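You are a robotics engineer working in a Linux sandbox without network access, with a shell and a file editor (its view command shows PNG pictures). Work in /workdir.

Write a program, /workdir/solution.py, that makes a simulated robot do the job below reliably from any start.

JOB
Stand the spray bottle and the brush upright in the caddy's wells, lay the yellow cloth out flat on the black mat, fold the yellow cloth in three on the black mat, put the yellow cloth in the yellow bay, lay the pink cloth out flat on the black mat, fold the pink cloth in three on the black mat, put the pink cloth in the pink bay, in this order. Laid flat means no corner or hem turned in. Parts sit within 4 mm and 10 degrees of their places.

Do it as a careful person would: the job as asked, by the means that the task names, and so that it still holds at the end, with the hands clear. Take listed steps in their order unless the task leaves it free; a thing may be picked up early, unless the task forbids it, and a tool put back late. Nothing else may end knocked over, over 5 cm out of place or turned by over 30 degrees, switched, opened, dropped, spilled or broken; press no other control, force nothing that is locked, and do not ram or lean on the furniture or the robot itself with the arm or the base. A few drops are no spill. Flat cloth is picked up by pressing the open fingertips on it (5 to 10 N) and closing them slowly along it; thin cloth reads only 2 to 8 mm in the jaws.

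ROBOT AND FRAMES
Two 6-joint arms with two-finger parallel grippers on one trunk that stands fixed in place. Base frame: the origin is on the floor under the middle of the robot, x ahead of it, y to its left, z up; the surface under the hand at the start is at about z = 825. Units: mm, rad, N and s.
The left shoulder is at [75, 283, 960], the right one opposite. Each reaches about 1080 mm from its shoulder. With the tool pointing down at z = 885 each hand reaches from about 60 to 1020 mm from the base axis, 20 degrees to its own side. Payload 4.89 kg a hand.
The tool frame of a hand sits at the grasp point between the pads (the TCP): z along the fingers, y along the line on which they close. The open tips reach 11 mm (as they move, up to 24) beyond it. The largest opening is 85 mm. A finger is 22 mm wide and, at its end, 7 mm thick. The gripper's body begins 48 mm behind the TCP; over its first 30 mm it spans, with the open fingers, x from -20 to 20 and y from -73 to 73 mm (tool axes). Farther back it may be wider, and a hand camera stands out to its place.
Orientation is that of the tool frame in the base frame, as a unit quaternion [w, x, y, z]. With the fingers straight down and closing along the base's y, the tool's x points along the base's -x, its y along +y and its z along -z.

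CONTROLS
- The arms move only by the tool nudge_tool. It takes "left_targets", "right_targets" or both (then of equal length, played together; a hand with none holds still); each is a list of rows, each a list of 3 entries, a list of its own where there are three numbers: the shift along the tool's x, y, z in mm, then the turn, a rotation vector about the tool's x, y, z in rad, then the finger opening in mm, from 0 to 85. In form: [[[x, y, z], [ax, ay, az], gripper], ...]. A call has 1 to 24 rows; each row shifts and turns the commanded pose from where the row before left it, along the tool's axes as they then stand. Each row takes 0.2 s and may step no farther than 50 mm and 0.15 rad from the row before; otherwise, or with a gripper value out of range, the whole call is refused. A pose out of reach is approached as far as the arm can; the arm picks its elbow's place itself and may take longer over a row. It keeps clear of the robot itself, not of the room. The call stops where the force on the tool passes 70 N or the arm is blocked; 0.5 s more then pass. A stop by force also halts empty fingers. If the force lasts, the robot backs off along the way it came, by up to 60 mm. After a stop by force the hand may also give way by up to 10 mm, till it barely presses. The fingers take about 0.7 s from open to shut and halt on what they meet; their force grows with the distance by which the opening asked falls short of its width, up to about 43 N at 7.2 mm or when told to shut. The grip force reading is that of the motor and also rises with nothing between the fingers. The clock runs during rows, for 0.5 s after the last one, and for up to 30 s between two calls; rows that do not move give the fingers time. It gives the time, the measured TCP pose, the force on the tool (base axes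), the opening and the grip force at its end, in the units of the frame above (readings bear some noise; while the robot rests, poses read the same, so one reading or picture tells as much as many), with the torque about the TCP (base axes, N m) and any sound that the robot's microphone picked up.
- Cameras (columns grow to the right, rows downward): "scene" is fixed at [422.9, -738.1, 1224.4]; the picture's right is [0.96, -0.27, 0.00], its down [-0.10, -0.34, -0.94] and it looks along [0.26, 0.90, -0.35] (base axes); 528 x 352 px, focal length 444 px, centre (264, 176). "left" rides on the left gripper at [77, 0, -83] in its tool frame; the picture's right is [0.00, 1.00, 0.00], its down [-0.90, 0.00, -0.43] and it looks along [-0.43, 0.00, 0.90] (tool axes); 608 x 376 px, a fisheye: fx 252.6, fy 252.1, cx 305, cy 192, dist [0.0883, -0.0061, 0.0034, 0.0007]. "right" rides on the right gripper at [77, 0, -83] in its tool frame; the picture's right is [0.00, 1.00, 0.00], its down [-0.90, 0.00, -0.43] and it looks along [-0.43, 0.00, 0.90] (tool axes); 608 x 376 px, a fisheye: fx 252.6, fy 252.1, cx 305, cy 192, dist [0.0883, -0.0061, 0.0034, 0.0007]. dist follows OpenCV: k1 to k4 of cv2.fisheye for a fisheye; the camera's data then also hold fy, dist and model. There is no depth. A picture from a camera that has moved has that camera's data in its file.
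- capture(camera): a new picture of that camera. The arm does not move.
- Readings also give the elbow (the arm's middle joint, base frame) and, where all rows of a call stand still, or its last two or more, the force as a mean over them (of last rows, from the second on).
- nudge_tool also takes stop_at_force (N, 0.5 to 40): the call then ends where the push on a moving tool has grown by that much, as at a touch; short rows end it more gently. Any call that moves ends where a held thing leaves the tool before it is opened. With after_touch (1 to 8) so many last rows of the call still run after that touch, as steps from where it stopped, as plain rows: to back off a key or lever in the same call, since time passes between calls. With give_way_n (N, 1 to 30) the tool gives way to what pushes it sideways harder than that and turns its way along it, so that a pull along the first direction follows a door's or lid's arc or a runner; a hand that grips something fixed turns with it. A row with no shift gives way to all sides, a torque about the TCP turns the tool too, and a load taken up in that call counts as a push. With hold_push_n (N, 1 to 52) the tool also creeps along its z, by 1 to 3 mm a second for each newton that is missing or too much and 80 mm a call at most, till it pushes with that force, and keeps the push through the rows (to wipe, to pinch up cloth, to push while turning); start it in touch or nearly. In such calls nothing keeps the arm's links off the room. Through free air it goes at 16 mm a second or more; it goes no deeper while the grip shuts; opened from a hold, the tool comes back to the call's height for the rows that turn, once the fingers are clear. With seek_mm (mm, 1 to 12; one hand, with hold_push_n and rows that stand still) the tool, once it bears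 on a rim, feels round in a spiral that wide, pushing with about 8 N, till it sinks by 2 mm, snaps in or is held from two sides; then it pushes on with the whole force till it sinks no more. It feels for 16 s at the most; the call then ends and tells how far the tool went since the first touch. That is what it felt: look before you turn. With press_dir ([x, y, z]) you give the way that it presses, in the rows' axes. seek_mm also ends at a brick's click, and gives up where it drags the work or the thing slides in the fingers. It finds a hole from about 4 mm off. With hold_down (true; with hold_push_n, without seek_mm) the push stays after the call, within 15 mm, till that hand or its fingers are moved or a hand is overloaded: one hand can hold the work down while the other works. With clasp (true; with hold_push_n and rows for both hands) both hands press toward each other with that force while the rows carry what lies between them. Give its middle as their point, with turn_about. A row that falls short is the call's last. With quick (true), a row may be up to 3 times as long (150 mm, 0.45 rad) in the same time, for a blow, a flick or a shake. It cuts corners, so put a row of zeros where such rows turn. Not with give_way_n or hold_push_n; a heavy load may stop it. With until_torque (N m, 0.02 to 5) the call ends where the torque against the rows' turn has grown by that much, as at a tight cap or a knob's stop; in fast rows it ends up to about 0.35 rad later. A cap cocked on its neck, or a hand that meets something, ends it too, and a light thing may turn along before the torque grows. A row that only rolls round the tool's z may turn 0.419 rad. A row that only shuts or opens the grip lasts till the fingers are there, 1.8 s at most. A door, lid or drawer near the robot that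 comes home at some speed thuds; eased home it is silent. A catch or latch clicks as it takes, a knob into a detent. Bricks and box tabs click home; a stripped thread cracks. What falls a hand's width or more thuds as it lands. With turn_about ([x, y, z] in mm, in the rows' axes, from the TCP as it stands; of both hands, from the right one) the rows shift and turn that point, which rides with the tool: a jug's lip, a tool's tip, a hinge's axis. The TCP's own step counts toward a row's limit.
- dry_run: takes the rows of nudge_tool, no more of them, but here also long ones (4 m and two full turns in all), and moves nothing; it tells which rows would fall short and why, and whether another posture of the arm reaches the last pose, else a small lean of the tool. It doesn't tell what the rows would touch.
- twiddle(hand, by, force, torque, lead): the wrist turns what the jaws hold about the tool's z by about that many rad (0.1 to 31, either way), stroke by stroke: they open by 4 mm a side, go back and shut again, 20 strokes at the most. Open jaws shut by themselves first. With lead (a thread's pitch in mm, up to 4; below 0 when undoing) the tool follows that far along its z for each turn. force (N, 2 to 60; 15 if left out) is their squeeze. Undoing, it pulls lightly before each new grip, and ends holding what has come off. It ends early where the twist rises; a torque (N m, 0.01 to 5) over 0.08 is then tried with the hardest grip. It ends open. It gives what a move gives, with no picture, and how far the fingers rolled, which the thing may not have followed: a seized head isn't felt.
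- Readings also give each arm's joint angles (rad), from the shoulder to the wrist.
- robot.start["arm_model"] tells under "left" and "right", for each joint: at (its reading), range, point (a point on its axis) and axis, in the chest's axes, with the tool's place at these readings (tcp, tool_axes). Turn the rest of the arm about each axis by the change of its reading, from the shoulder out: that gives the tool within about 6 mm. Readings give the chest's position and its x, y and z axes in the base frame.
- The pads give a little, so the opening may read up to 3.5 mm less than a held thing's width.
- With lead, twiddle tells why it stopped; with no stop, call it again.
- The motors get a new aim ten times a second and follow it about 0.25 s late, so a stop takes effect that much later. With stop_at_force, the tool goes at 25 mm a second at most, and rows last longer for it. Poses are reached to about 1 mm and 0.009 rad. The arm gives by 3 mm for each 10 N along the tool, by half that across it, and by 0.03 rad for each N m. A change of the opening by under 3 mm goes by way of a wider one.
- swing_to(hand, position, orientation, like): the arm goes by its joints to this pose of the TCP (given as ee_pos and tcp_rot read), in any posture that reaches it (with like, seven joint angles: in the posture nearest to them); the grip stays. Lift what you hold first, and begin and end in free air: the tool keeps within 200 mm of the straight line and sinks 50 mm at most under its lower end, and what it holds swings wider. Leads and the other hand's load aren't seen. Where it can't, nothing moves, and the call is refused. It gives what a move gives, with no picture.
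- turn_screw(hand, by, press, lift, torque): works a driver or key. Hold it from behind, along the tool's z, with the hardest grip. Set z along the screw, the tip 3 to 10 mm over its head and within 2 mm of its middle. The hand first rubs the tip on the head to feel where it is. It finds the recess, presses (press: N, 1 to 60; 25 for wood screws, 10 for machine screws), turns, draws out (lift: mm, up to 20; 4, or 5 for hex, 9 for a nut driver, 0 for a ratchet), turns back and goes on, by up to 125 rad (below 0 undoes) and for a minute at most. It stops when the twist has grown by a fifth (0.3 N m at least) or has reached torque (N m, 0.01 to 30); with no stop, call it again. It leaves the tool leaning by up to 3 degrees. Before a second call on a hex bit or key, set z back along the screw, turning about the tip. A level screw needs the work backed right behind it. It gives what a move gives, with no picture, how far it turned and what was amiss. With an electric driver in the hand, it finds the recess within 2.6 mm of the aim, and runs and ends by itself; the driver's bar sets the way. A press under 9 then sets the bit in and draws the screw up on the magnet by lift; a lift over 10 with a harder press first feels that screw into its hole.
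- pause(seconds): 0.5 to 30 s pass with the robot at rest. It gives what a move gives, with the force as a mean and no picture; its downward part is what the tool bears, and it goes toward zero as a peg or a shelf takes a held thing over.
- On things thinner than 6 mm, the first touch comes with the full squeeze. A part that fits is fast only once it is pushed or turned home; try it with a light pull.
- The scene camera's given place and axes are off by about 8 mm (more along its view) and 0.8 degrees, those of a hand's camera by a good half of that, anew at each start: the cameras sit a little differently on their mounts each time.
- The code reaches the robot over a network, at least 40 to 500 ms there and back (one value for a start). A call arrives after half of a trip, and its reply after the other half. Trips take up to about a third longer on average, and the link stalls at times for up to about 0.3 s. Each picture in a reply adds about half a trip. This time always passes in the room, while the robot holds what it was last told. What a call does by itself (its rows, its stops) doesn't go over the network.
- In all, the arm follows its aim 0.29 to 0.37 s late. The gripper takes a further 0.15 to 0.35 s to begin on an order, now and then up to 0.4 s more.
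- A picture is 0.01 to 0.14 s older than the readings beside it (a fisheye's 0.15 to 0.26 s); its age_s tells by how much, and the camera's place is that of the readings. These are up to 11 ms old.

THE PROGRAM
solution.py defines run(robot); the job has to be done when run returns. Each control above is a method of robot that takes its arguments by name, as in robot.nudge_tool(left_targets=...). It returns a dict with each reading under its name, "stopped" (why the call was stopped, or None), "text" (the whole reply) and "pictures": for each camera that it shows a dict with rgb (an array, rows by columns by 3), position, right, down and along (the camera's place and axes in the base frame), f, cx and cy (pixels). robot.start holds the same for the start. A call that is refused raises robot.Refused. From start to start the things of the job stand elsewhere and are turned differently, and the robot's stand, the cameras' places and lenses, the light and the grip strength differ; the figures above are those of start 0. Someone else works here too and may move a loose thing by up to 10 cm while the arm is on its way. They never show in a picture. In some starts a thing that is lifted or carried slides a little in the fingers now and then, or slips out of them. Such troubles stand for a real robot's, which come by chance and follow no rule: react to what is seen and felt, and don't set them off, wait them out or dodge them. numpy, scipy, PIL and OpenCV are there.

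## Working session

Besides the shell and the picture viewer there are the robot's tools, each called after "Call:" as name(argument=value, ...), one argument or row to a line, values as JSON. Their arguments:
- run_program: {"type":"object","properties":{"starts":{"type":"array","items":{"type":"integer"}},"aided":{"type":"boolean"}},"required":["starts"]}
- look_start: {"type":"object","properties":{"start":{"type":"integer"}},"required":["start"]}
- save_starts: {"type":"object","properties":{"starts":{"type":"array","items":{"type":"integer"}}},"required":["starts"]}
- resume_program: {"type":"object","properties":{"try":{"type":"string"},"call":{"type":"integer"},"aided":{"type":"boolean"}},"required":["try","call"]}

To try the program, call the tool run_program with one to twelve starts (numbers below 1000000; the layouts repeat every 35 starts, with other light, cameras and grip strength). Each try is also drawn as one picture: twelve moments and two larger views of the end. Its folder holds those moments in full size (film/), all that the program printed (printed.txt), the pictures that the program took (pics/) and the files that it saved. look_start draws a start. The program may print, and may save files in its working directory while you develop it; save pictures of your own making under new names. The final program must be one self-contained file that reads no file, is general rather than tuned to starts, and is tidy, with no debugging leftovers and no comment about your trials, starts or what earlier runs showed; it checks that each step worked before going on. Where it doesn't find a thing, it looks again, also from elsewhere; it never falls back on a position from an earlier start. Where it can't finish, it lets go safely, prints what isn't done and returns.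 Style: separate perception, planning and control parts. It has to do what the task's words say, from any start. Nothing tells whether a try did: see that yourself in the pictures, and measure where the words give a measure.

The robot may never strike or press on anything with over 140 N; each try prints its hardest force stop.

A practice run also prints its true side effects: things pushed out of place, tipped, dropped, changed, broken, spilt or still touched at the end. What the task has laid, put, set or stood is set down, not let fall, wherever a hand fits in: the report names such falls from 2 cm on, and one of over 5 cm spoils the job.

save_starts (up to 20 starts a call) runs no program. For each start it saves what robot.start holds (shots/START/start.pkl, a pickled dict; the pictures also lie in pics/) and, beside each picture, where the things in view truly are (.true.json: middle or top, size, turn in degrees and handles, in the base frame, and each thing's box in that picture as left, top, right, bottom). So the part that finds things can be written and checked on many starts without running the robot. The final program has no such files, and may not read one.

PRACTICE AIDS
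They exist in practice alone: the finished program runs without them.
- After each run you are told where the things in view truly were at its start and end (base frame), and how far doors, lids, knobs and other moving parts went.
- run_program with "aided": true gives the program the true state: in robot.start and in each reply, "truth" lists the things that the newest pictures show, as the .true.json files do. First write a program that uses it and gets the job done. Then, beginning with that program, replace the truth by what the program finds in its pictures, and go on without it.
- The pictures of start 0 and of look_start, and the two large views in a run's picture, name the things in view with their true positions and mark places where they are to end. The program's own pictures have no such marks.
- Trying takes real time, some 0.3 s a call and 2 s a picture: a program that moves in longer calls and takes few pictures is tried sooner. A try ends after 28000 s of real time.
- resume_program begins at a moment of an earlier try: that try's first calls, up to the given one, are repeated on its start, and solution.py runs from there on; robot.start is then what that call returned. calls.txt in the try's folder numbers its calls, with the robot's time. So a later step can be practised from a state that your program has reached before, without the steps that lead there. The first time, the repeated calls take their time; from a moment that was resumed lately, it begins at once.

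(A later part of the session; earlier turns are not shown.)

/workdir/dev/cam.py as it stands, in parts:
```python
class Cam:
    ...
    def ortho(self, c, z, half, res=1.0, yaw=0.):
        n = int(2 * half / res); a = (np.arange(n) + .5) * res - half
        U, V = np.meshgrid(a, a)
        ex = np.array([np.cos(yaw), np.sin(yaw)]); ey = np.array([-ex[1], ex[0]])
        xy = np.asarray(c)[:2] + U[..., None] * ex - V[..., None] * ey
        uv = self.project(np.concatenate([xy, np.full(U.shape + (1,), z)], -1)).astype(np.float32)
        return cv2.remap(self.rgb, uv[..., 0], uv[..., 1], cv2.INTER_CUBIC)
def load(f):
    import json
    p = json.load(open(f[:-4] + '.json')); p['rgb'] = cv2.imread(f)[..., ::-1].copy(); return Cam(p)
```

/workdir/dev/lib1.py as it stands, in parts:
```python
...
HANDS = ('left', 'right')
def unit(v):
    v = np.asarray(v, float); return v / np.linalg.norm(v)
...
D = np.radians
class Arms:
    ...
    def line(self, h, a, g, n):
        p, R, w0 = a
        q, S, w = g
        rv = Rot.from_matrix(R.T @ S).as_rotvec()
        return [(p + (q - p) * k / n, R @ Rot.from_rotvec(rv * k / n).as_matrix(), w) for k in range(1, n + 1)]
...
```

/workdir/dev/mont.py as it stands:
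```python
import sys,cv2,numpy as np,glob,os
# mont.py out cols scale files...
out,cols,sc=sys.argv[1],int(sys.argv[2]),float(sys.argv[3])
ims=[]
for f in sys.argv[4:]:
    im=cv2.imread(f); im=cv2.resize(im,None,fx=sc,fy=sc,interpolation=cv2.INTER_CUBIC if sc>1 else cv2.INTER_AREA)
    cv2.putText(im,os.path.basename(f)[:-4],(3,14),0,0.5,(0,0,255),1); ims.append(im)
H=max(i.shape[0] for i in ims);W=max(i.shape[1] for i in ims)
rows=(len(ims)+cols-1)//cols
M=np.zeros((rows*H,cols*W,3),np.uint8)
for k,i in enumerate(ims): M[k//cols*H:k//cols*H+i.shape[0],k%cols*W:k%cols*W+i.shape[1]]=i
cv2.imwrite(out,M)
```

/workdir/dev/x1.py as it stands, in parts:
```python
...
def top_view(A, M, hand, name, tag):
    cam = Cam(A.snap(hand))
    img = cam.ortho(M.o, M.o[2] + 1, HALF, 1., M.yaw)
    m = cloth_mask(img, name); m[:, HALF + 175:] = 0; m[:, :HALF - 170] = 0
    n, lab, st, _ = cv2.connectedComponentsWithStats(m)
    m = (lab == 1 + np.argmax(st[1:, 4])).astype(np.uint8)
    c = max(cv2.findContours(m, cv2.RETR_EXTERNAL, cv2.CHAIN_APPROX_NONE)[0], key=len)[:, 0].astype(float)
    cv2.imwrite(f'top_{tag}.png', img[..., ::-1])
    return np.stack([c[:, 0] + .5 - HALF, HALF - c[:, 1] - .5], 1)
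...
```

View /workdir/runs/006_start7/film.png

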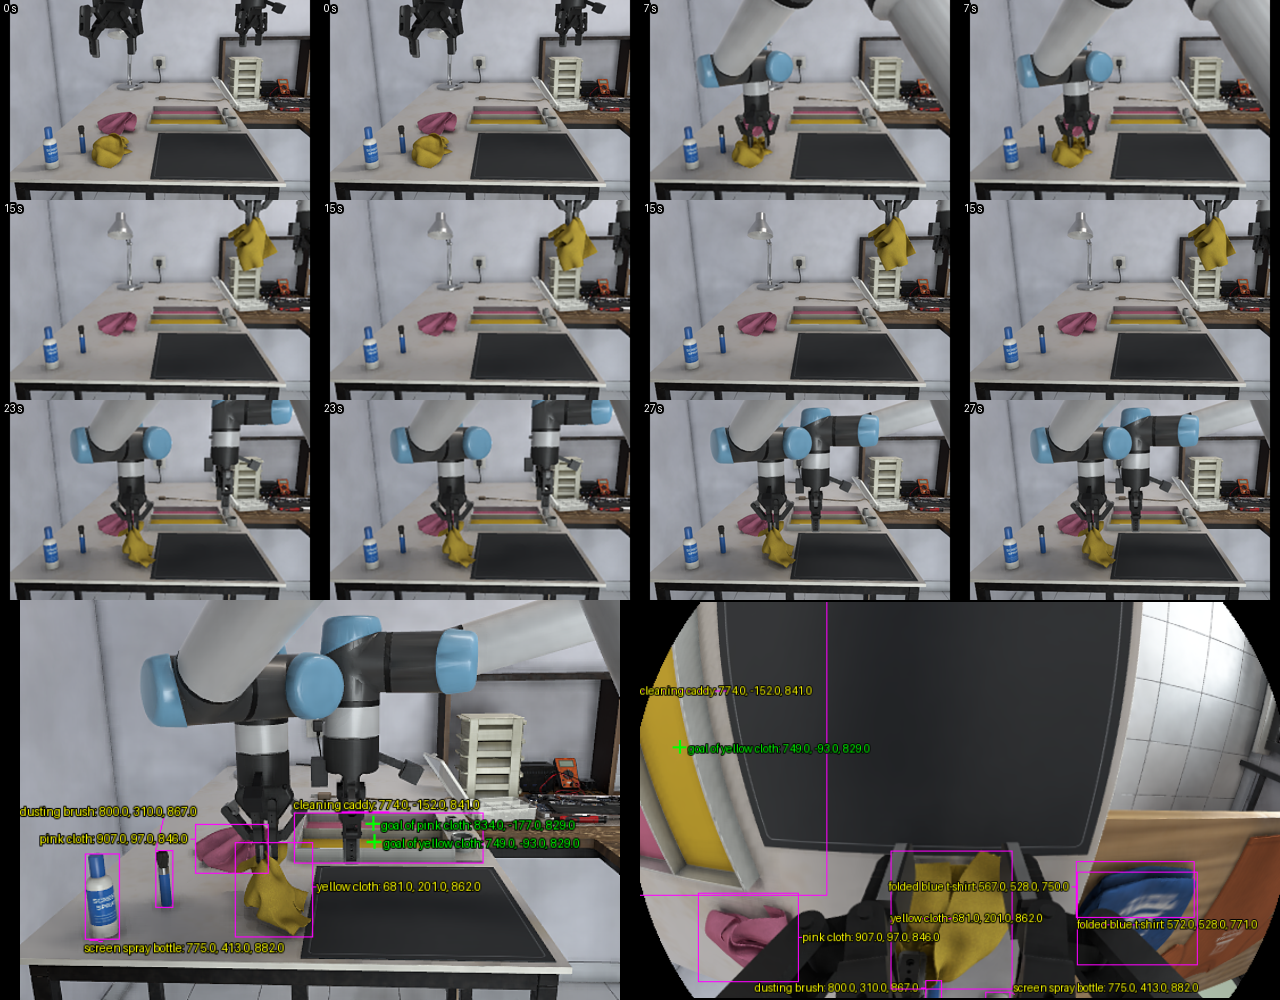

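```bash
cd /workdir; cat > dev/x2.py <<'E'
from scipy.ndimage import gaussian_filter1d
class Mat:
    def __init__(s, top, yaw=D(-45)):
        s.o = np.array([top[0], top[1], top[2]], float); s.yaw = yaw
        s.B = Rot.from_euler('z', yaw).as_matrix()
    def W(s, u, v, h=0.): return s.o + s.B @ np.array([u, v, h], float)
    def L(s, p): return s.B.T @ (np.array(p, float) - s.o)
TIP = 24.
def cloth_mask(img, name):
    hsv = cv2.cvtColor(img, cv2.COLOR_RGB2HSV); H, S, V = [hsv[..., i].astype(int) for i in range(3)]
    m = ((H > 17) & (H < 35) & (S > 130) & (V > 40)) if name == 'yellow' else ((H > 150) & (H < 178) & (S > 70) & (V > 40))
    return m.astype(np.uint8)
def resample(c):
    c = gaussian_filter1d(c, 1.5, axis=0, mode='wrap')
    c = np.vstack([c, c[:1]]); s = np.r_[0, np.cumsum(np.linalg.norm(np.diff(c, axis=0), axis=1))]
    t = np.arange(0, s[-1], 1.)
    return np.stack([np.interp(t, s, c[:, k]) for k in (0, 1)], 1)
def outline(cam, M, name, centre=(0, 0), half=260, res=0.5, tag=None, h=1):
    img = cam.ortho(M.W(*centre), M.o[2] + h, half, res, M.yaw)
    m = cloth_mask(img, name)
    a = (np.arange(img.shape[0]) + .5) * res - half
    U, V = np.meshgrid(a + centre[0], centre[1] - a)
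    m[(U < -175) | ((U > 178) & (V < 200))] = 0
    n, lab, st, _ = cv2.connectedComponentsWithStats(m)
    m = (lab == 1 + np.argmax(st[1:, 4])).astype(np.uint8)
    c = max(cv2.findContours(m, cv2.RETR_EXTERNAL, cv2.CHAIN_APPROX_NONE)[0], key=len)[:, 0]
    c = resample(np.stack([U[c[:, 1], c[:, 0]], V[c[:, 1], c[:, 0]]], 1))
    if np.sum(c[:, 0] * np.roll(c[:, 1], -1) - c[:, 1] * np.roll(c[:, 0], -1)) < 0: c = c[::-1]
    cs = corners(c)
    if tag:
        img = np.ascontiguousarray(img[..., ::-1])
        px = lambda p: (int((p[0] - centre[0] + half) / res), int((half - p[1] + centre[1]) / res))
        for k in cs:
            cv2.line(img, px(k['p']), px(k['p'] - 12 * k['b']), (0, 0, 255), 2)
            cv2.putText(img, '%.2f/%d/%.1f' % (k['q'], k['ang'], k['gap']), px(k['p'] - 20 * k['b']), 0, 0.7, (255, 80, 0), 2)
        cv2.imwrite(f'top_{tag}.png', img)
    return c, cs
def cross2(a, b): return a[..., 0] * b[..., 1] - a[..., 1] * b[..., 0]
def corners(c):
    n = len(c)
    a, b = c - np.roll(c, 9, 0), np.roll(c, -9, 0) - c
    turn = np.arctan2(cross2(a, b), (a * b).sum(1))
    out = []
    for i in range(n):
        if turn[i] < D(40) or turn[i] < turn[np.arange(i - 12, i + 13) % n].max(): continue
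        arms = []
        for s in (-1, 1):
            p = c[(i + s * np.arange(4, 23)) % n]; m = p.mean(0)
            d = np.linalg.svd(p - m)[2][0]; d = d * np.sign(d @ (p[-1] - p[0]))
            arms.append((m, d, np.abs(cross2(p - m, d)).std() + np.abs(cross2(p - m, d)).mean()))
        (m0, d0, e0), (m1, d1, e1) = arms
        if abs(cross2(d0, d1)) < 0.15: x = c[i]
        else: x = m0 + d0 * cross2(m1 - m0, d1) / cross2(d0, d1)
        ang = np.degrees(np.arccos(np.clip(d0 @ d1, -1, 1)))
        gap = np.linalg.norm(c[np.arange(i - 6, i + 7) % n] - x, axis=1).min()
        q = np.exp(-((ang - 90) / 25) ** 2 - (max(gap - 1, 0) / 2.) ** 2 - (e0 + e1) ** 2 / 2.)
        out.append(dict(p=c[i], b=unit(d0 + d1), ang=ang, gap=gap, q=q, arms=(d0, d1)))
    return out
def yaw_for(M, axis, pref):
    a = M.yaw + np.arctan2(axis[1], axis[0]) - np.pi / 2
    return pref + (a - pref + np.pi / 2) % np.pi - np.pi / 2
E
cat > dev/t2.py <<'E'
for f in ('lib1','cam','x2'): exec(open(f'dev/{f}.py').read())
import os; os.chdir('dev')
M=Mat([541,42,827])
outline(load('../runs/004_start0/pics/002_left.png'),M,'yellow',(0,290),150,tag='a')
outline(load('../runs/004_start0/pics/006_left.png'),M,'pink',(220,350),150,tag='b')
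outline(load('../runs/005_start0/pics/002_left.png'),M,'yellow',(0,290),150,tag='c')
E
python3 dev/t2.py; python3 dev/mont.py dev/v.png 3 1 dev/top_{a,b,c}.png
```

```text
(no output)
```

View /workdir/dev/v.png

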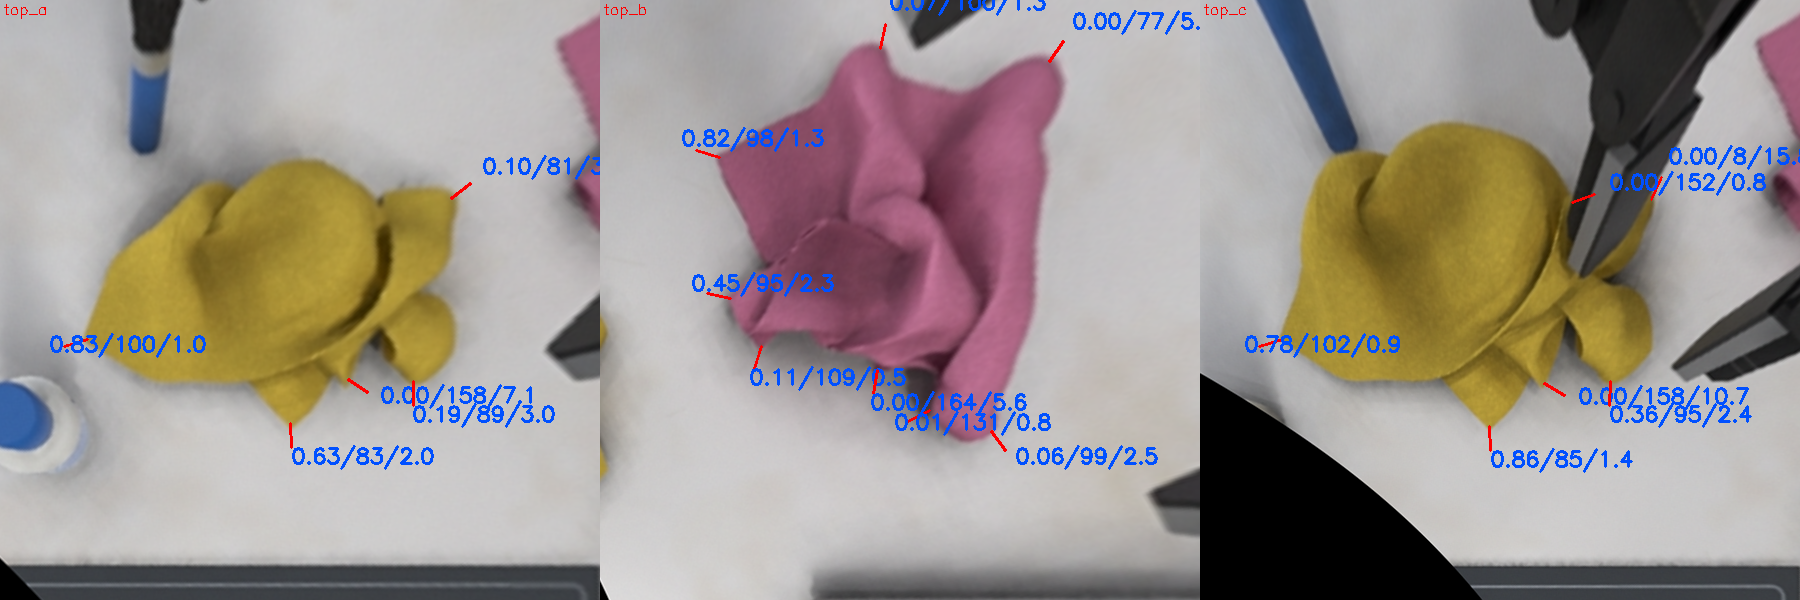

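```bash
mkdir -p /workdir/src; cd /workdir; cat > src/a_geometry.py <<'E'
from collections import namedtuple

import cv2
import numpy as np
from scipy.ndimage import gaussian_filter1d, map_coordinates
from scipy.optimize import least_squares
from scipy.spatial.transform import Rotation

# ----------------------------------------------------------------------------
# Known sizes (mm) and shared geometry
# ----------------------------------------------------------------------------

LEFT, RIGHT = HANDS = ("left", "right")
TABLE_Z = 825.0
MAT_SIDE, MAT_THICKNESS = 306.0, 2.0
TIP = 24.0                      # nearly shut fingertips reach this far beyond the TCP
OPEN = 85.0
UP = np.array([0.0, 0.0, 1.0])

deg = np.radians
Pose = namedtuple("Pose", "p R grip", defaults=(None, None, None))   # None: as before


class Failed(Exception):
    """A step that could not be done."""


def unit(v):
    v = np.asarray(v, float)
    return v / max(np.linalg.norm(v), 1e-9)


def norm(v):
    return np.linalg.norm(v, axis=-1)


def cross2(a, b):
    return a[..., 0] * b[..., 1] - a[..., 1] * b[..., 0]


def perp(v):
    return np.array([-v[1], v[0]])


def heading(v):
    return np.arctan2(v[1], v[0])


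def direction(angle):
    return np.array([np.cos(angle), np.sin(angle)])


def wrap(angle, around=0.0, period=2 * np.pi):
    return around + (angle - around + period / 2) % period - period / 2


def spin(angle):
    return Rotation.from_euler("z", angle).as_matrix()


def tool_rot(yaw, lean=0.0, toward=None):
    """Fingers down with the camera looking toward yaw, then leant toward a heading."""
    toward = yaw if toward is None else toward
    tilt = Rotation.from_rotvec(lean * np.array([np.sin(toward), -np.cos(toward), 0.0]))
    return tilt.as_matrix() @ spin(yaw) @ np.diag([-1.0, 1.0, -1.0])


class Frame:
    """A level frame: u and v lie along a surface, h is the height over it."""

    def __init__(self, origin, yaw):
        self.origin, self.yaw, self.axes = np.array(origin, float), yaw, spin(yaw)

    def world(self, uv, h=0.0):
        uv = np.asarray(uv, float)[..., :2]
        local = np.concatenate([uv, np.broadcast_to(h, uv.shape[:-1])[..., None]], -1)
        return self.origin + local @ self.axes.T

    def local(self, p):
        return (np.asarray(p, float) - self.origin) @ self.axes
E
cat > src/b_camera.py <<'E'


# ----------------------------------------------------------------------------
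# Perception: cameras
# ----------------------------------------------------------------------------

class View:
    """A fisheye picture of a hand's camera with its projection."""

    def __init__(self, picture, hand, opening, mount_error=np.zeros(6)):
        self.rgb, self.hand, self.opening = np.asarray(picture["rgb"], np.uint8), hand, opening
        self.focal = np.array([picture["f"], picture.get("fy", picture["f"])])
        self.centre = np.array([picture["cx"], picture["cy"]])
        self.dist = np.asarray(picture.get("dist", np.zeros(4)), float)
        self._given_place = np.array(picture["position"], float)
        self._given_axes = np.array([picture[k] for k in ("right", "down", "along")], float)
        self.correct(mount_error)

    def correct(self, mount_error):
        """Applies the camera's shift and turn on its mount, both in its own axes."""
        self.place = self._given_place + mount_error[:3] @ self._given_axes
        self.axes = Rotation.from_rotvec(mount_error[3:]).as_matrix().T @ self._given_axes

    def _bend(self, angle):
        return 1 + sum(k * angle ** (2 * i + 2) for i, k in enumerate(self.dist))

    def project(self, points):
        q = (np.asarray(points, float) - self.place) @ self.axes.T
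        radius = np.maximum(np.hypot(q[..., 0], q[..., 1]), 1e-9)
        angle = np.arctan2(radius, q[..., 2])
        return q[..., :2] * (angle * self._bend(angle) / radius)[..., None] * self.focal + self.centre

    def ray(self, pixels):
        m = (np.asarray(pixels, float) - self.centre) / self.focal
        bent = np.maximum(norm(m), 1e-9)
        angle = bent
        for _ in range(12):
            angle = bent / self._bend(angle)
        sideways = m * (np.sin(angle) / bent)[..., None]
        return np.concatenate([sideways, np.cos(angle)[..., None]], -1) @ self.axes

    def on_plane(self, pixels, z):
        ray = self.ray(pixels)
        return self.place + ray * (z - self.place[2]) / ray[..., 2:]

    def sees(self, pixels):
        """Whether pixels lie in the picture and clear of the hand's own fingers."""
        x, y = pixels[..., 0], pixels[..., 1]
        height, width = self.rgb.shape[:2]
        m = (pixels - self.centre) / self.focal
        inside = (x > 2) & (x < width - 3) & (y > 2) & (y < height - 3) & (norm(m) < 1.18)
        side, below = np.abs(m[..., 0]), m[..., 1] - 0.10
        gap = self.opening / 250.0
        finger = (below > 0) & (side > gap - 0.09) & (side < gap + 0.2 + 1.35 * below)
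        return inside & ~finger & (below < 0.52)

    def sample(self, points, image):
        """The image's values where the points show, and whether they do."""
        pixels = self.project(points)
        values = map_coordinates(image, [pixels[..., 1], pixels[..., 0]], order=1, mode="nearest")
        return values, self.sees(pixels)

    def grey(self):
        return cv2.cvtColor(self.rgb, cv2.COLOR_RGB2GRAY).astype(np.float32)

    def from_above(self, frame, grid, h=0.0):
        """The picture redrawn on a grid of a level plane, and where that is valid."""
        pixels = self.project(frame.world(grid, h)).astype(np.float32)
        return cv2.remap(self.rgb, pixels[..., 0], pixels[..., 1], cv2.INTER_CUBIC), self.sees(pixels)


def square_grid(centre, half, step):
    """Points of a square, as a picture seen from above: u to the right, v upward."""
    ticks = np.arange(-half + step / 2, half, step)
    return np.stack(np.meshgrid(centre[0] + ticks, centre[1] - ticks), -1)


def rectangle_rim(size, spacing, margin):
    """Points along a rectangle's sides, their outward normals and the sides' distances."""
    points, normals = [], []
    for k in range(4):
        normal = np.round(direction(k * np.pi / 2))
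        out, along = size[k % 2] / 2, size[1 - k % 2] / 2 - margin
        for t in np.arange(-along, along + 1e-6, spacing):
            points.append(normal * out + perp(normal) * t)
            normals.append(normal)
    return np.array(points), np.array(normals)


def find_edges(view, image, frame, points, normals, reach, least, h=0.0):
    """Pixels near the points where the image rises most along the normals, and which were found."""
    step = 0.25
    offsets = np.arange(-reach - 2, reach + 2 + step / 2, step)
    profile, seen = view.sample(frame.world(points[:, None] + normals[:, None] * offsets[:, None], h), image)
    slope = gaussian_filter1d(profile, 3, axis=1, order=1, mode="nearest")
    best = np.clip(np.argmax(slope[:, 8:-8], 1) + 8, 8, len(offsets) - 9)
    window = best[:, None] + np.arange(-8, 9)
    rows = np.arange(len(points))[:, None]
    weight = np.maximum(slope[rows, window] - 0.5 * slope[rows, best[:, None]], 0) + 1e-9
    found = (offsets[window] * weight).sum(1) / weight.sum(1)
    rise = profile[rows, window][:, -1] - profile[rows, window][:, 0]
    good = seen.all(1) & (rise > least) & (np.abs(found) < reach - step)
    return view.project(frame.world(points + normals * found[:, None], h)), good


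# ----------------------------------------------------------------------------
# Perception: the mat, and the cameras' mounts measured on it
# ----------------------------------------------------------------------------

def find_mat(views):
    """The frame of the dark square with a bright rim, roughly; None if there is none."""
    step, best = 4.0, (0.0, None)
    grid = square_grid((0, 0), 520, step)
    inner, outer = (int(round(s / step)) | 1 for s in (MAT_SIDE - 10, MAT_SIDE + 26))
    for yaw in deg(np.arange(-90, 0, 3.0)):
        frame = Frame([600, 0, TABLE_Z + MAT_THICKNESS], yaw)
        dark, bright, count = np.zeros((3,) + grid.shape[:2], np.float32)
        for view in views:
            rgb, seen = view.from_above(frame, grid)
            white = np.percentile(view.grey(), 85)
            value, spread = rgb.max(-1), np.ptp(rgb, axis=-1)
            dark += seen & (value < 0.6 * white) & (value > 0.08 * white) & (spread < 0.2 * white)
            bright += seen & (rgb.min(-1) > 0.6 * white)
            count += seen
        dark, bright = dark / np.maximum(count, 1), bright / np.maximum(count, 1)
        total = lambda image, size: cv2.boxFilter(image, -1, (size, size), normalize=False)
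        rim = (total(bright, outer) - total(bright, inner + 4)) / (outer ** 2 - (inner + 4) ** 2)
        score = total(dark - bright, inner) / inner ** 2 + 0.5 * rim
        index = np.unravel_index(np.argmax(score), score.shape)
        if score[index] > best[0]:
            best = (score[index], Frame(frame.world(grid[index]), yaw))
    return best[1] if best[0] > 0.85 else None


def fit_mounts(views, mat):
    """Fits the mat's place and both cameras' mount errors to the mat's edges in the views.

    Returns the mat's frame, the mount errors by hand and the edges' scatter in mm.
    """
    points, normals = rectangle_rim((MAT_SIDE, MAT_SIDE), 6.0, 12.0)
    images = [np.sqrt(view.grey()) for view in views]
    spread = np.r_[[4.0] * 3, [0.008] * 3]

    def unpack(x):
        mounts = {LEFT: x[4:10] * spread, RIGHT: x[10:16] * spread}
        for view in views:
            view.correct(mounts[view.hand])
        return Frame([x[0], x[1], mat.origin[2]], x[2] / 100), mounts

    def misses(x, edges):
        frame, _ = unpack(x)
        parts = []
        for view, (pixels, good) in zip(views, edges):
            at = view.on_plane(pixels[good], frame.origin[2])
            miss = (frame.local(at)[:, :2] * normals[good]).sum(1) - MAT_SIDE / 2
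            scale = norm(at - view.place) ** 2 / (view.place[2] - frame.origin[2]) / 250
            parts.append(miss / scale - x[3])
        return np.concatenate(parts)

    x = np.r_[mat.origin[:2], mat.yaw * 100, np.zeros(13)]
    for reach in (16.0, 6.0, 3.0, 2.0):
        frame, _ = unpack(x)
        edges = [find_edges(v, image, frame, points, normals, reach, 1.5) for v, image in zip(views, images)]
        x = least_squares(lambda x: np.r_[misses(x, edges), x[3], 0.3 * x[4:]], x,
                          loss="cauchy", f_scale=reach / 4).x
    left_over = misses(x, edges)
    frame, mounts = unpack(x)
    return frame, mounts, (np.median(np.abs(left_over)) if len(left_over) > 200 else np.inf)
E
cat > src/g_control.py <<'E'


# ----------------------------------------------------------------------------
# Control: the two hands
# ----------------------------------------------------------------------------

MAX_ROWS = 24


class Hands:
    """Moves the hands to poses in the base frame and keeps the latest readings."""

    def __init__(self, robot):
        self.robot, self.reading = robot, robot.start
        self.aim = {h: Pose(self.pos(h), self.rot(h), min(self.width(h), OPEN)) for h in HANDS}
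        self.mount_error = {h: np.zeros(6) for h in HANDS}

    def pos(self, hand):
        return np.array(self.reading[hand + "_ee_pos"], float)

    def rot(self, hand):
        w, x, y, z = self.reading[hand + "_tcp_rot"]
        return Rotation.from_quat([x, y, z, w]).as_matrix()

    def width(self, hand):
        return float(self.reading[hand + "_gripper_width"])

    def force(self, hand):
        return np.array(self.reading[hand + "_ft_force"], float)

    def look(self, hand):
        picture = self.robot.capture(camera=hand)["pictures"][hand]
        return View(picture, hand, self.width(hand), self.mount_error[hand])

    def move(self, goals, step=45.0, turn=0.14, rest=0, **options):
        """Takes each hand through its poses, both in step. False if the move ended early."""
        goals = {h: [g] if isinstance(g, Pose) else list(g) for h, g in goals.items()}
        at = {h: self.aim[h] for h in goals}
        paths = {h: [] for h in goals}
        for leg in range(max(len(g) for g in goals.values())):
            to = {h: Pose(*(old if new is None else new for old, new in zip(at[h], g[min(leg, len(g) - 1)])))
                  for h, g in goals.items()}
            turns = {h: Rotation.from_matrix(at[h].R.T @ to[h].R).as_rotvec() for h in goals}
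            rows = int(np.ceil(max(max(norm(to[h].p - at[h].p) / step, norm(turns[h]) / turn, 1) for h in goals)))
            for h in goals:
                paths[h] += [Pose(at[h].p + (to[h].p - at[h].p) * t,
                                  at[h].R @ Rotation.from_rotvec(turns[h] * t).as_matrix(), to[h].grip)
                             for t in np.arange(1, rows + 1) / rows]
            at = to
        return self.play({h: path + path[-1:] * rest for h, path in paths.items()}, **options)

    def play(self, paths, **options):
        for first in range(0, len(next(iter(paths.values()))), MAX_ROWS):
            part = {h: path[first:first + MAX_ROWS] for h, path in paths.items()}
            rows = {h + "_targets": self._rows(h, path) for h, path in part.items()}
            self.reading = self.robot.nudge_tool(**rows, **options)
            arrived = [self._follow(h, path, options) for h, path in part.items()]
            if self.reading["stopped"] or not all(arrived):
                return False
        return True

    def _rows(self, hand, path):
        rows, last = [], self.aim[hand]
        for pose in path:
            turn = Rotation.from_matrix(last.R.T @ pose.R).as_rotvec()
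            rows.append([(last.R.T @ (pose.p - last.p)).tolist(), turn.tolist(), float(np.clip(pose.grip, 0, OPEN))])
            last = pose
        return rows

    def _follow(self, hand, path, options):
        """Keeps the aim in step with the robot's commanded pose. False if the hand fell short."""
        end, here = path[-1], self.pos(hand)
        askew = Rotation.from_matrix(end.R.T @ self.rot(hand)).magnitude()
        arrived = norm(end.p - here) < 6.0 and askew < 0.05
        if self.reading["stopped"] or "hold_push_n" in options or not arrived:
            self.aim[hand] = Pose(here, end.R if askew < 0.02 else self.rot(hand), end.grip)
        else:
            self.aim[hand] = end
        return arrived or "hold_push_n" in options
E
cat > dev/dbg.py <<'E'

import time, json, os
T0 = time.time()
def truth(r, name):
    for t in r.get('truth') or []:
        if t['name'] == name: return t
def say(H, tag, *hs):
    r = H.reading
    print(tag, 't', r['t'], *[f"{h[0]} {r[h + '_ee_pos']} F{r[h + '_ft_force']} w{r[h + '_gripper_width']}" for h in hs], 'wall %.0f' % (time.time() - T0), flush=True)
def load_view(f, hand=None, opening=85, mount=np.zeros(6)):
    p = json.load(open(f[:-4] + '.json')); p['rgb'] = cv2.imread(f)[..., ::-1].copy()
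    return View(p, hand or ('left' if 'left' in f else 'right'), opening, mount)
np.set_printoptions(precision=2, suppress=True, linewidth=160)
E
cat > dev/t3.py <<'E'
for f in ('src/a_geometry','src/b_camera','dev/dbg'): exec(open(f'{f}.py').read())
for s in range(35):
    vs=[load_view(f'shots/{s}/pics/000_{h}.png') for h in HANDS]
    t=time.time(); m=find_mat(vs)
    if m is None: print(s,None); continue
    m2,mo,sc=fit_mounts(vs,m)
    print(s,m.origin,np.degrees(m.yaw).round(1),m2.origin,np.degrees(m2.yaw).round(2),round(sc,2),'%.1fs'%(time.time()-t), vs[0].focal, vs[0].centre, vs[0].rgb.shape)
ims=[]
for f,o in (('shots/3/pics/000_left.png',85),('shots/12/pics/000_left.png',85),('shots/22/pics/000_left.png',85),('shots/5/pics/000_right.png',85),('runs/005_start0/pics/002_left.png',40),('runs/005_start0/pics/014_left.png',0)):
    v=load_view(f,opening=o); px=np.stack(np.meshgrid(np.arange(608.),np.arange(376.)),-1)
    im=v.rgb.copy(); im[~v.sees(px),0]=160; ims.append(im[...,::-1])
cv2.imwrite('dev/v.png',np.vstack([np.hstack(ims[:3]),np.hstack(ims[3:])]))
E
python3 dev/t3.py
```

```text
0 [534.95  45.25 827.  ] -45.0 [538.96  46.26 827.  ] -45.08 0.04 4.8s [252.6 252.1] [305. 192.] (376, 608, 3)
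1 [546.26  39.6  827.  ] -45.0 [543.15  39.58 827.  ] -44.73 0.04 4.2s [252.6 252.1] [305. 192.] (376, 608, 3)
2 [540.6  39.6 827. ] -45.0 [539.81  43.42 827.  ] -44.88 0.04 4.3s [252.6 252.1] [305. 192.] (376, 608, 3)
3 [540.6   45.25 827.  ] -45.0 [539.18  47.02 827.  ] -44.78 0.05 4.8s [252.6 252.1] [305. 192.] (376, 608, 3)
4 [549.09  42.43 827.  ] -45.0 [546.57  41.52 827.  ] -44.88 0.04 4.6s [252.6 252.1] [305. 192.] (376, 608, 3)
5 [543.43  36.77 827.  ] -45.0 [542.77  40.3  827.  ] -45.26 0.04 4.6s [252.6 252.1] [305. 192.] (376, 608, 3)
6 [543.43  42.43 827.  ] -45.0 [538.91  44.38 827.  ] -44.68 0.03 4.3s [252.6 252.1] [305. 192.] (376, 608, 3)
7 [543.43  36.77 827.  ] -45.0 [541.29  38.07 827.  ] -44.95 0.04 4.6s [252.6 252.1] [305. 192.] (376, 608, 3)
8 [543.43  48.08 827.  ] -45.0 [540.29  43.92 827.  ] -44.79 0.04 4.5s [252.6 252.1] [305. 192.] (376, 608, 3)
9 [540.6   33.94 827.  ] -45.0 [539.34  37.27 827.  ] -45.08 0.04 4.8s [252.6 252.1] [305. 192.] (376, 608, 3)
10 [537.77  42.43 827.  ] -45.0 [540.77  39.83 827.  ] -45.16 0.04 5.0s [252.6 252.1] [305. 192.] (376, 608, 3)
11 [580.2   0.  827. ] -45.0 [576.51   5.39 827.  ] -44.98 0.04 4.8s [252.6 252.1] [305. 192.] (376, 608, 3)
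12 [574.54  79.2  827.  ] -45.0 [575.78  76.89 827.  ] -45.14 0.04 4.4s [252.6 252.1] [305. 192.] (376, 608, 3)
13 [540.6  39.6 827. ] -45.0 [539.52  42.3  827.  ] -44.87 0.04 4.6s [252.6 252.1] [305. 192.] (376, 608, 3)
14 [543.43  36.77 827.  ] -45.0 [542.2   40.71 827.  ] -44.8 0.04 4.7s [252.6 252.1] [305. 192.] (376, 608, 3)
15 [537.77  48.08 827.  ] -45.0 [541.47  40.79 827.  ] -45.17 0.05 4.8s [252.6 252.1] [305. 192.] (376, 608, 3)
16 [574.54  79.2  827.  ] -45.0 [574.59  80.29 827.  ] -44.94 0.04 4.8s [252.6 252.1] [305. 192.] (376, 608, 3)
17 [543.43  36.77 827.  ] -45.0 [541.37  43.94 827.  ] -44.9 0.05 4.9s [252.6 252.1] [305. 192.] (376, 608, 3)
18 [540.6   45.25 827.  ] -45.0 [541.41  40.68 827.  ] -44.96 0.05 4.6s [252.6 252.1] [305. 192.] (376, 608, 3)
19 [549.09  42.43 827.  ] -45.0 [546.99  40.55 827.  ] -45.09 0.04 4.2s [252.6 252.1] [305. 192.] (376, 608, 3)
20 [534.95  39.6  827.  ] -45.0 [535.32  39.74 827.  ] -44.84 0.04 4.7s [252.6 252.1] [305. 192.] (376, 608, 3)
21 [532.12  42.43 827.  ] -45.0 [532.78  41.15 827.  ] -45.34 0.05 4.8s [252.6 252.1] [305. 192.] (376, 608, 3)
22 [549.09  31.11 827.  ] -45.0 [546.12  39.1  827.  ] -45.08 0.03 4.9s [252.6 252.1] [305. 192.] (376, 608, 3)
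23 [537.77  42.43 827.  ] -45.0 [540.38  40.61 827.  ] -44.97 0.04 4.6s [252.6 252.1] [305. 192.] (376, 608, 3)
24 [574.54  79.2  827.  ] -45.0 [575.58  74.94 827.  ] -44.72 0.05 4.8s [252.6 252.1] [305. 192.] (376, 608, 3)
25 [540.6  39.6 827. ] -45.0 [540.21  42.76 827.  ] -45.23 0.04 4.7s [252.6 252.1] [305. 192.] (376, 608, 3)
26 [540.6   45.25 827.  ] -45.0 [542.8  43.  827. ] -45.28 0.04 4.9s [252.6 252.1] [305. 192.] (376, 608, 3)
27 [543.43  36.77 827.  ] -45.0 [541.87  43.19 827.  ] -44.96 0.04 4.7s [252.6 252.1] [305. 192.] (376, 608, 3)
28 [605.66  48.08 827.  ] -45.0 [607.43  43.87 827.  ] -44.96 0.04 4.7s [252.6 252.1] [305. 192.] (376, 608, 3)
29 [537.77  31.11 827.  ] -45.0 [540.74  41.02 827.  ] -45.54 0.04 4.9s [252.6 252.1] [305. 192.] (376, 608, 3)
30 [543.43  42.43 827.  ] -45.0 [542.84  42.01 827.  ] -45.07 0.04 5.0s [252.6 252.1] [305. 192.] (376, 608, 3)
31 [574.54  79.2  827.  ] -45.0 [574.19  78.87 827.  ] -44.94 0.05 4.9s [252.6 252.1] [305. 192.] (376, 608, 3)
32 [540.6   33.94 827.  ] -45.0 [538.56  38.98 827.  ] -44.96 0.04 4.8s [252.6 252.1] [305. 192.] (376, 608, 3)
33 [540.6  39.6 827. ] -45.0 [540.37  41.71 827.  ] -45.01 0.04 5.1s [252.6 252.1] [305. 192.] (376, 608, 3)
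34 [543.43  42.43 827.  ] -45.0 [540.72  42.98 827.  ] -44.91 0.03 4.6s [252.6 252.1] [305. 192.] (376, 608, 3)
```

View /workdir/dev/v.png

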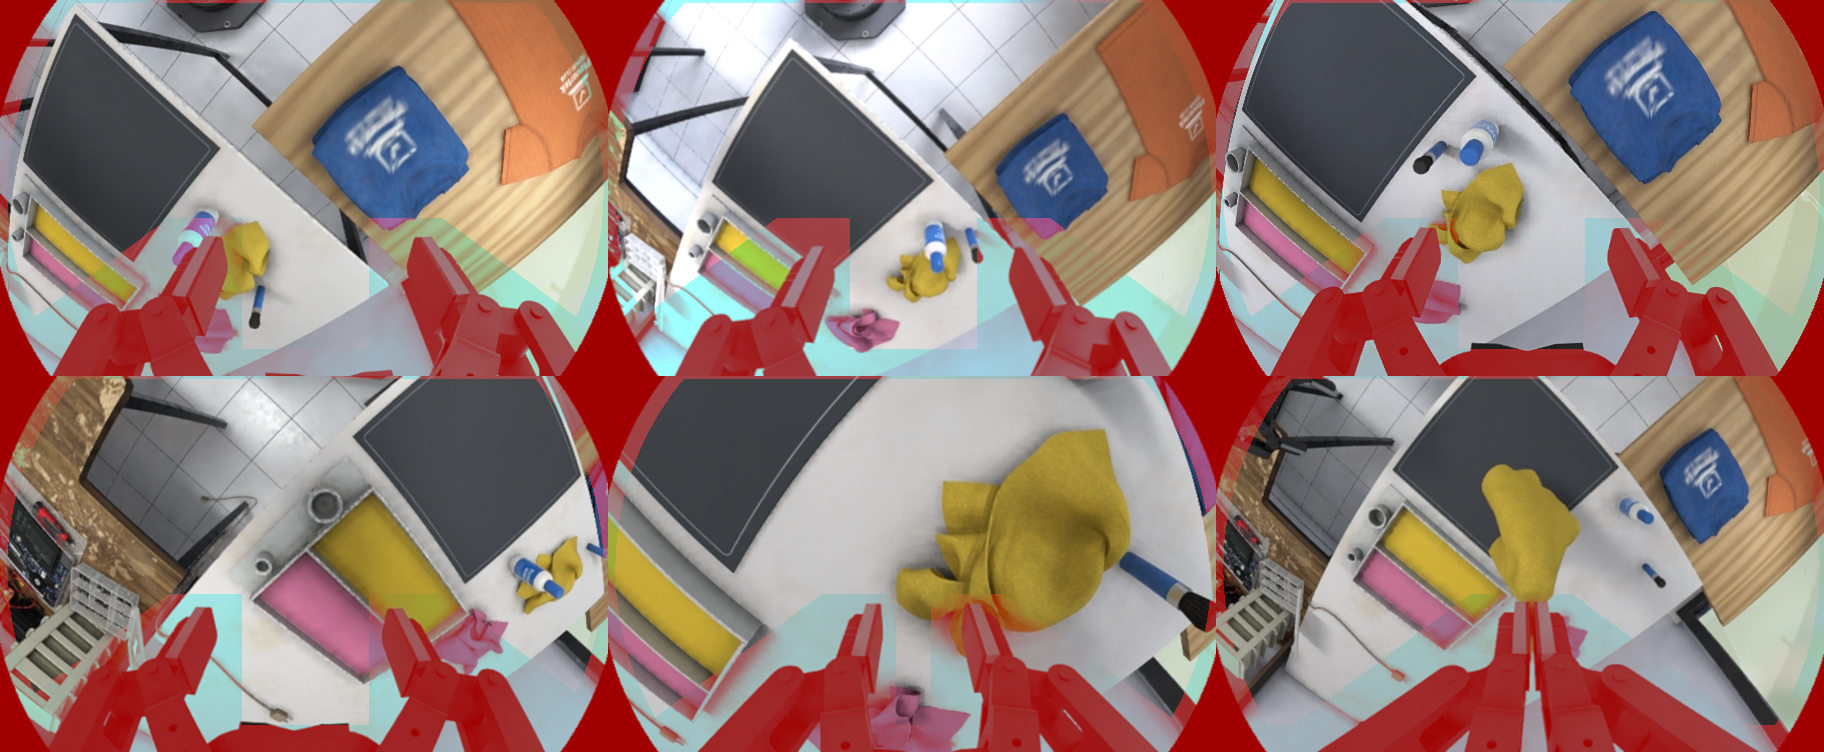

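```bash
cd /workdir; cat > src/d_cloth.py <<'E'


# ----------------------------------------------------------------------------
# Perception: cloth
# ----------------------------------------------------------------------------

HUES = {"yellow": (17, 35, 125), "pink": (150, 178, 65)}      # hue from, hue to, least saturation
Corner = namedtuple("Corner", "at inward angle sharpness")


def colour_mask(rgb, colour):
    hue, saturation, value = cv2.split(cv2.cvtColor(rgb, cv2.COLOR_RGB2HSV))
    low, high, least = HUES[colour]
    return (hue > low) & (hue < high) & (saturation > least) & (value > 35)


class Outline:
    """The rim of a cloth seen from above: points a millimetre apart, anticlockwise."""

    def __init__(self, points, hidden):
        self.points, self.hidden = points, hidden
        twice = cross2(points, np.roll(points, -1, 0))
        self.area = twice.sum() / 2
        self.centre = ((points + np.roll(points, -1, 0)) * twice[:, None]).sum(0) / (3 * twice.sum())
        self.corners = self._corners()

    def _corners(self):
        """The points that stick out, each rated by how much it looks like a cut corner."""
        p, n = self.points, len(self.points)
        before, after = p - np.roll(p, 9, 0), np.roll(p, -9, 0) - p
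        turn = np.arctan2(cross2(before, after), (before * after).sum(1))
        corners = []
        for i in np.flatnonzero(turn > deg(30)):
            near = np.arange(i - 12, i + 13) % n
            if turn[i] < turn[near].max() or self.hidden[near].any():
                continue
            (m0, d0, e0), (m1, d1, e1) = (fit_line(p[(i + s * np.arange(4, 23)) % n]) for s in (-1, 1))
            meet = m0 + d0 * cross2(m1 - m0, d1) / cross2(d0, d1) if abs(cross2(d0, d1)) > 0.15 else m0
            angle = np.degrees(np.arccos(np.clip(d0 @ d1, -1, 1)))
            rounding = max(norm(p[near] - meet).min() - 1, 0)
            sharpness = np.exp(-((angle - 90) / 25) ** 2 - (rounding / 2) ** 2 - (e0 + e1) ** 2)
            corners.append(Corner(p[i], unit(unit(perp(after[i])) + unit(perp(before[i]))), angle, sharpness))
        return corners


def fit_line(points):
    """Middle, direction (first to last point) and scatter of points along a line."""
    middle = points.mean(0)
    along = np.linalg.svd(points - middle, full_matrices=False)[2][0]
    along = along * np.sign(along @ (points[-1] - points[0]))
    return middle, along, cross2(points - middle, along).std()


def find_cloth(view, mat, colour, allowed, centre=(0, 0), half=270, h=1.0):
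    """The outline of the largest patch of the colour within allowed(u, v); None if there is none."""
    step = 0.5
    grid = square_grid(centre, half, step)
    rgb, seen = view.from_above(mat, grid, h)
    seen &= allowed(grid[..., 0], grid[..., 1])
    mask = cv2.morphologyEx((colour_mask(rgb, colour) & seen).astype(np.uint8), cv2.MORPH_OPEN, np.ones((3, 3)))
    rims = cv2.findContours(mask, cv2.RETR_EXTERNAL, cv2.CHAIN_APPROX_NONE)[0]
    rim = max(rims, key=cv2.contourArea, default=None)
    if rim is None or cv2.contourArea(rim) * step ** 2 < 1500:
        return None
    cols, rows = rim[:, 0].T
    unseen = cv2.dilate(np.pad(~seen, 1, constant_values=True).astype(np.uint8), np.ones((5, 5)))[1:-1, 1:-1]
    points = gaussian_filter1d(grid[rows, cols], 1.5, axis=0, mode="wrap")
    length = np.r_[0, np.cumsum(norm(np.diff(points, axis=0)))]
    even = np.arange(0, length[-1], 1.0)
    hidden = np.interp(even, length, unseen[rows, cols]) > 0
    outline = Outline(np.stack([np.interp(even, length, points[:, k]) for k in (0, 1)], 1), hidden)
    DEBUG_outline(rgb, grid, outline)
    return outline
E
cat >> dev/dbg.py <<'E'
_n = [0]
def DEBUG_outline(rgb, grid, o, tag=''):
    img = np.ascontiguousarray(rgb[..., ::-1]); step = grid[0, 1, 0] - grid[0, 0, 0]
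    px = lambda p: (int((p[0] - grid[0, 0, 0]) / step), int((grid[0, 0, 1] - p[1]) / step))
    for p in o.points[o.hidden]: cv2.circle(img, px(p), 1, (255, 0, 255))
    for k in o.corners:
        cv2.line(img, px(k.at - 3 * k.inward), px(k.at - 14 * k.inward), (0, 0, 255), 2)
        cv2.putText(img, '%.2f/%d' % (k.sharpness, k.angle), px(k.at - 22 * k.inward), 0, 0.9, (0, 200, 0), 2)
    cv2.putText(img, 'A=%d' % (o.area / 100), (5, img.shape[0] - 10), 0, 1.2, (0, 0, 255), 2)
    _n[0] += 1
    cv2.imwrite('top_%02d%s.jpg' % (_n[0], tag), img)
E
cat > dev/x3.py <<'E'
def yaw_for(M, axis, pref):
    return wrap(M.yaw + heading(axis) - np.pi / 2, pref, np.pi)
free = lambda u, v: (u > -175) & ((u < 178) | (v > 200))
def calibrate(H, robot):
    views = [View(robot.start['pictures'][h], h, OPEN) for h in HANDS]
    M = find_mat(views)
    W = M.world
    H.move({LEFT: Pose(W((-40, 60), 230), tool_rot(deg(60))), RIGHT: Pose(W((150, -330), 230), tool_rot(deg(-45)))}); views.append(H.look(LEFT))
    H.move({LEFT: Pose(W((0, -50), 130), tool_rot(deg(-135)))}, turn=0.148); views.append(H.look(LEFT))
    H.move({LEFT: Pose(W((-100, 300), 230), tool_rot(deg(-45))), RIGHT: Pose(W((60, 0), 230))}); views.append(H.look(RIGHT))
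    H.move({RIGHT: Pose(W((-50, 0), 130), tool_rot(deg(135)))}, turn=0.148); views.append(H.look(RIGHT))
    M, H.mount_error, sc = fit_mounts(views, M)
    print('mat', M.origin, np.degrees(M.yaw), H.mount_error, sc); say(H, 'cal')
    return M
def pinch(H, M, goals, w=40, n=4):
    W = M.world
    H.move({h: [Pose(W(p, TIP + 50), R, w), Pose(W(p, TIP + 6))] for h, (p, R) in goals.items()})
    H.move({h: Pose(W(p, TIP - 1.0)) for h, (p, R) in goals.items()}, step=4); say(H, 'touch', *goals)
    H.play({h: [H.aim[h]._replace(grip=g) for g in np.r_[np.linspace(w, 0, n + 1)[1:], 0, 0]] for h in goals}); say(H, 'closed', *goals)
E
cat > dev/e4.py <<'E'
def run(robot):
    H = Hands(robot)
    M = calibrate(H, robot); W = M.world
    print(truth(robot.start, 'black mat'))
    k = int(abs(H.reading['right_ee_pos'][0] * 10) + robot.start['left_ee_pos'][0] * 10)
    across = k % 2; inset = (20, 28)[k // 2 % 2]
    print('across', across, 'inset', inset)
    def grab(h, c, pref):
        y = yaw_for(M, perp(c.inward) if across else c.inward, pref)
        print('  grab', h, c, 'yaw', np.degrees(y).round())
        pinch(H, M, {h: (c.at + inset * c.inward, tool_rot(y))}); H.look(h)
        return y - heading(c.inward)
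    H.move({LEFT: Pose(W((40, 280), 130), tool_rot(deg(-45))), RIGHT: Pose(W((100, -250), 200), tool_rot(deg(45)))})
    o = find_cloth(H.look(LEFT), M, 'yellow', free, (0, 290), 150, -1)
    c = max(o.corners, key=lambda c: c.sharpness + 0.3 * (k // 4 % 2) * (c.at[1] < 260))
    offL = grab(LEFT, c, deg(-20))
    p = M.local(H.pos(LEFT))
    yl = wrap(offL + deg(-90), deg(-20))
    H.move({LEFT: [Pose(W(p + [0, -60, 0], 250)), Pose(W((0, -130), 380), tool_rot(yl))]}); robot.capture(camera='scene')
    H.move({LEFT: [Pose(W((0, 170), 70)), Pose(W((0, 200), 50))], RIGHT: [Pose(), Pose(W((0, -200), 200))]}, step=35); say(H, 'laid', LEFT)
    H.move({RIGHT: Pose(W((0, 20), 150), tool_rot(deg(45)), 85)})
    o = find_cloth(H.look(RIGHT), M, 'yellow', free)
    a = M.local(H.pos(LEFT))[:2]
    print([(norm(c.at - a).round(), c.sharpness.round(2)) for c in o.corners])
    for rep in range(2):
        c = max([c for c in o.corners if 150 < norm(c.at - a) < 275], key=lambda c: c.sharpness + 0.05 - abs(norm(c.at - a) - 230) / 1000)
        offR = grab(RIGHT, c, deg(45))
        pl, pr = M.local(H.pos(LEFT)), M.local(H.pos(RIGHT)); span = norm(pl - pr); print('span', span)
        yl, yr = wrap(offL + deg(-45), deg(-20)), wrap(offR + deg(-135), deg(45))
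        print('yaws', np.degrees([yl, yr]))
        path = {LEFT: [], RIGHT: []}; m0 = (pl + pr)[:2] / 2; a0 = heading(pr - pl)
        y0 = {h: wrap(heading(-H.rot(h)[:, 0]), c) for h, c in ((LEFT, deg(-20)), (RIGHT, deg(45)))}
        for t in (0.25, 0.5, 0.75, 1):
            m = m0 * (1 - t * t) + np.array([0, -190]) * t * t; d = direction(a0 * (1 - t)) * span / 2
            path[LEFT].append(Pose(W(m - d, 40 + 250 * min(1, 1.6 * t)), tool_rot(y0[LEFT] * (1 - t) + t * yl)))
            path[RIGHT].append(Pose(W(m + d, 40 + 250 * min(1, 1.6 * t)), tool_rot(y0[RIGHT] * (1 - t) + t * yr)))
        H.move(path)
        H.move({RIGHT: Pose(W((span / 2 + 60, -190), 290))}, step=5, stop_at_force=3); say(H, 'taut', LEFT, RIGHT)
        span = norm(H.pos(LEFT) - H.pos(RIGHT)); print('span', span)
        robot.capture(camera='scene')
        H.move({h: [Pose(W((s * span / 2, -190), 270)), Pose(W((s * span / 2, 40), 50)), Pose(W((s * span / 2, 110), 28))] for h, s in ((LEFT, -1), (RIGHT, 1))}, step=35)
        say(H, 'laid', LEFT, RIGHT)
        H.move({RIGHT: Pose(grip=40)}, rest=2)
        H.move({RIGHT: [Pose(W((span / 2, 110), 120)), Pose(W((60, 0), 170), tool_rot(deg(45)), 85)]})
        o = find_cloth(H.look(RIGHT), M, 'yellow', free)
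        a = M.local(H.pos(LEFT))[:2]
        print([(norm(c.at - a).round(), c.sharpness.round(2)) for c in o.corners])
        if o.area > 45000: break
    H.move({LEFT: Pose(grip=40)}, rest=2)
    H.move({LEFT: [Pose(W((-span / 2, 110), 120)), Pose(W((-100, 300), 230))], RIGHT: [Pose(), Pose(W((0, 50), 190))]})
    o = find_cloth(H.look(RIGHT), M, 'yellow', free); say(H, 'end')
E
cat src/{a_geometry,b_camera,d_cloth,g_control}.py dev/dbg.py dev/x3.py dev/e4.py > solution.py
cat > dev/t2.py <<'E'
for f in ('src/a_geometry','src/b_camera','src/d_cloth','dev/dbg','dev/x3'): exec(open(f'{f}.py').read())
os.chdir('dev')
o=find_cloth(load_view('../runs/004_start0/pics/002_left.png'),Frame([541,42,827],deg(-45)),'yellow',free,(0,290),150)
print(o.area,o.centre,*o.corners,sep='\n')
E
python3 dev/t2.py
```

```text
15834.210629866735
[ -9.09 296.82]
Corner(at=array([-45.75, 347.17]), inward=array([ 0.21, -0.98]), angle=np.float64(135.59180694779081), sharpness=np.float64(0.008209363225060605))
Corner(at=array([-106.63,  270.73]), inward=array([0.95, 0.32]), angle=np.float64(100.53620085886732), sharpness=np.float64(0.8321356969858585))
Corner(at=array([ -4.02, 227.88]), inward=array([0.01, 1.  ]), angle=np.float64(82.10767883676668), sharpness=np.float64(0.5111615544673761))
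Corner(at=array([ 23.78, 249.74]), inward=array([-0.44,  0.9 ]), angle=np.float64(160.41523118862028), sharpness=np.float64(1.356248483691065e-06))
Corner(at=array([ 57.29, 248.83]), inward=array([0.14, 0.99]), angle=np.float64(89.76321588458904), sharpness=np.float64(0.22229493065651537))
Corner(at=array([ 71.49, 288.49]), inward=array([-0.71, -0.71]), angle=np.float64(174.80891840085314), sharpness=np.float64(6.654130781231467e-09))
Corner(at=array([ 76.36, 340.17]), inward=array([-0.87, -0.5 ]), angle=np.float64(84.28365364722326), sharpness=np.float64(0.17674426542591512))
```

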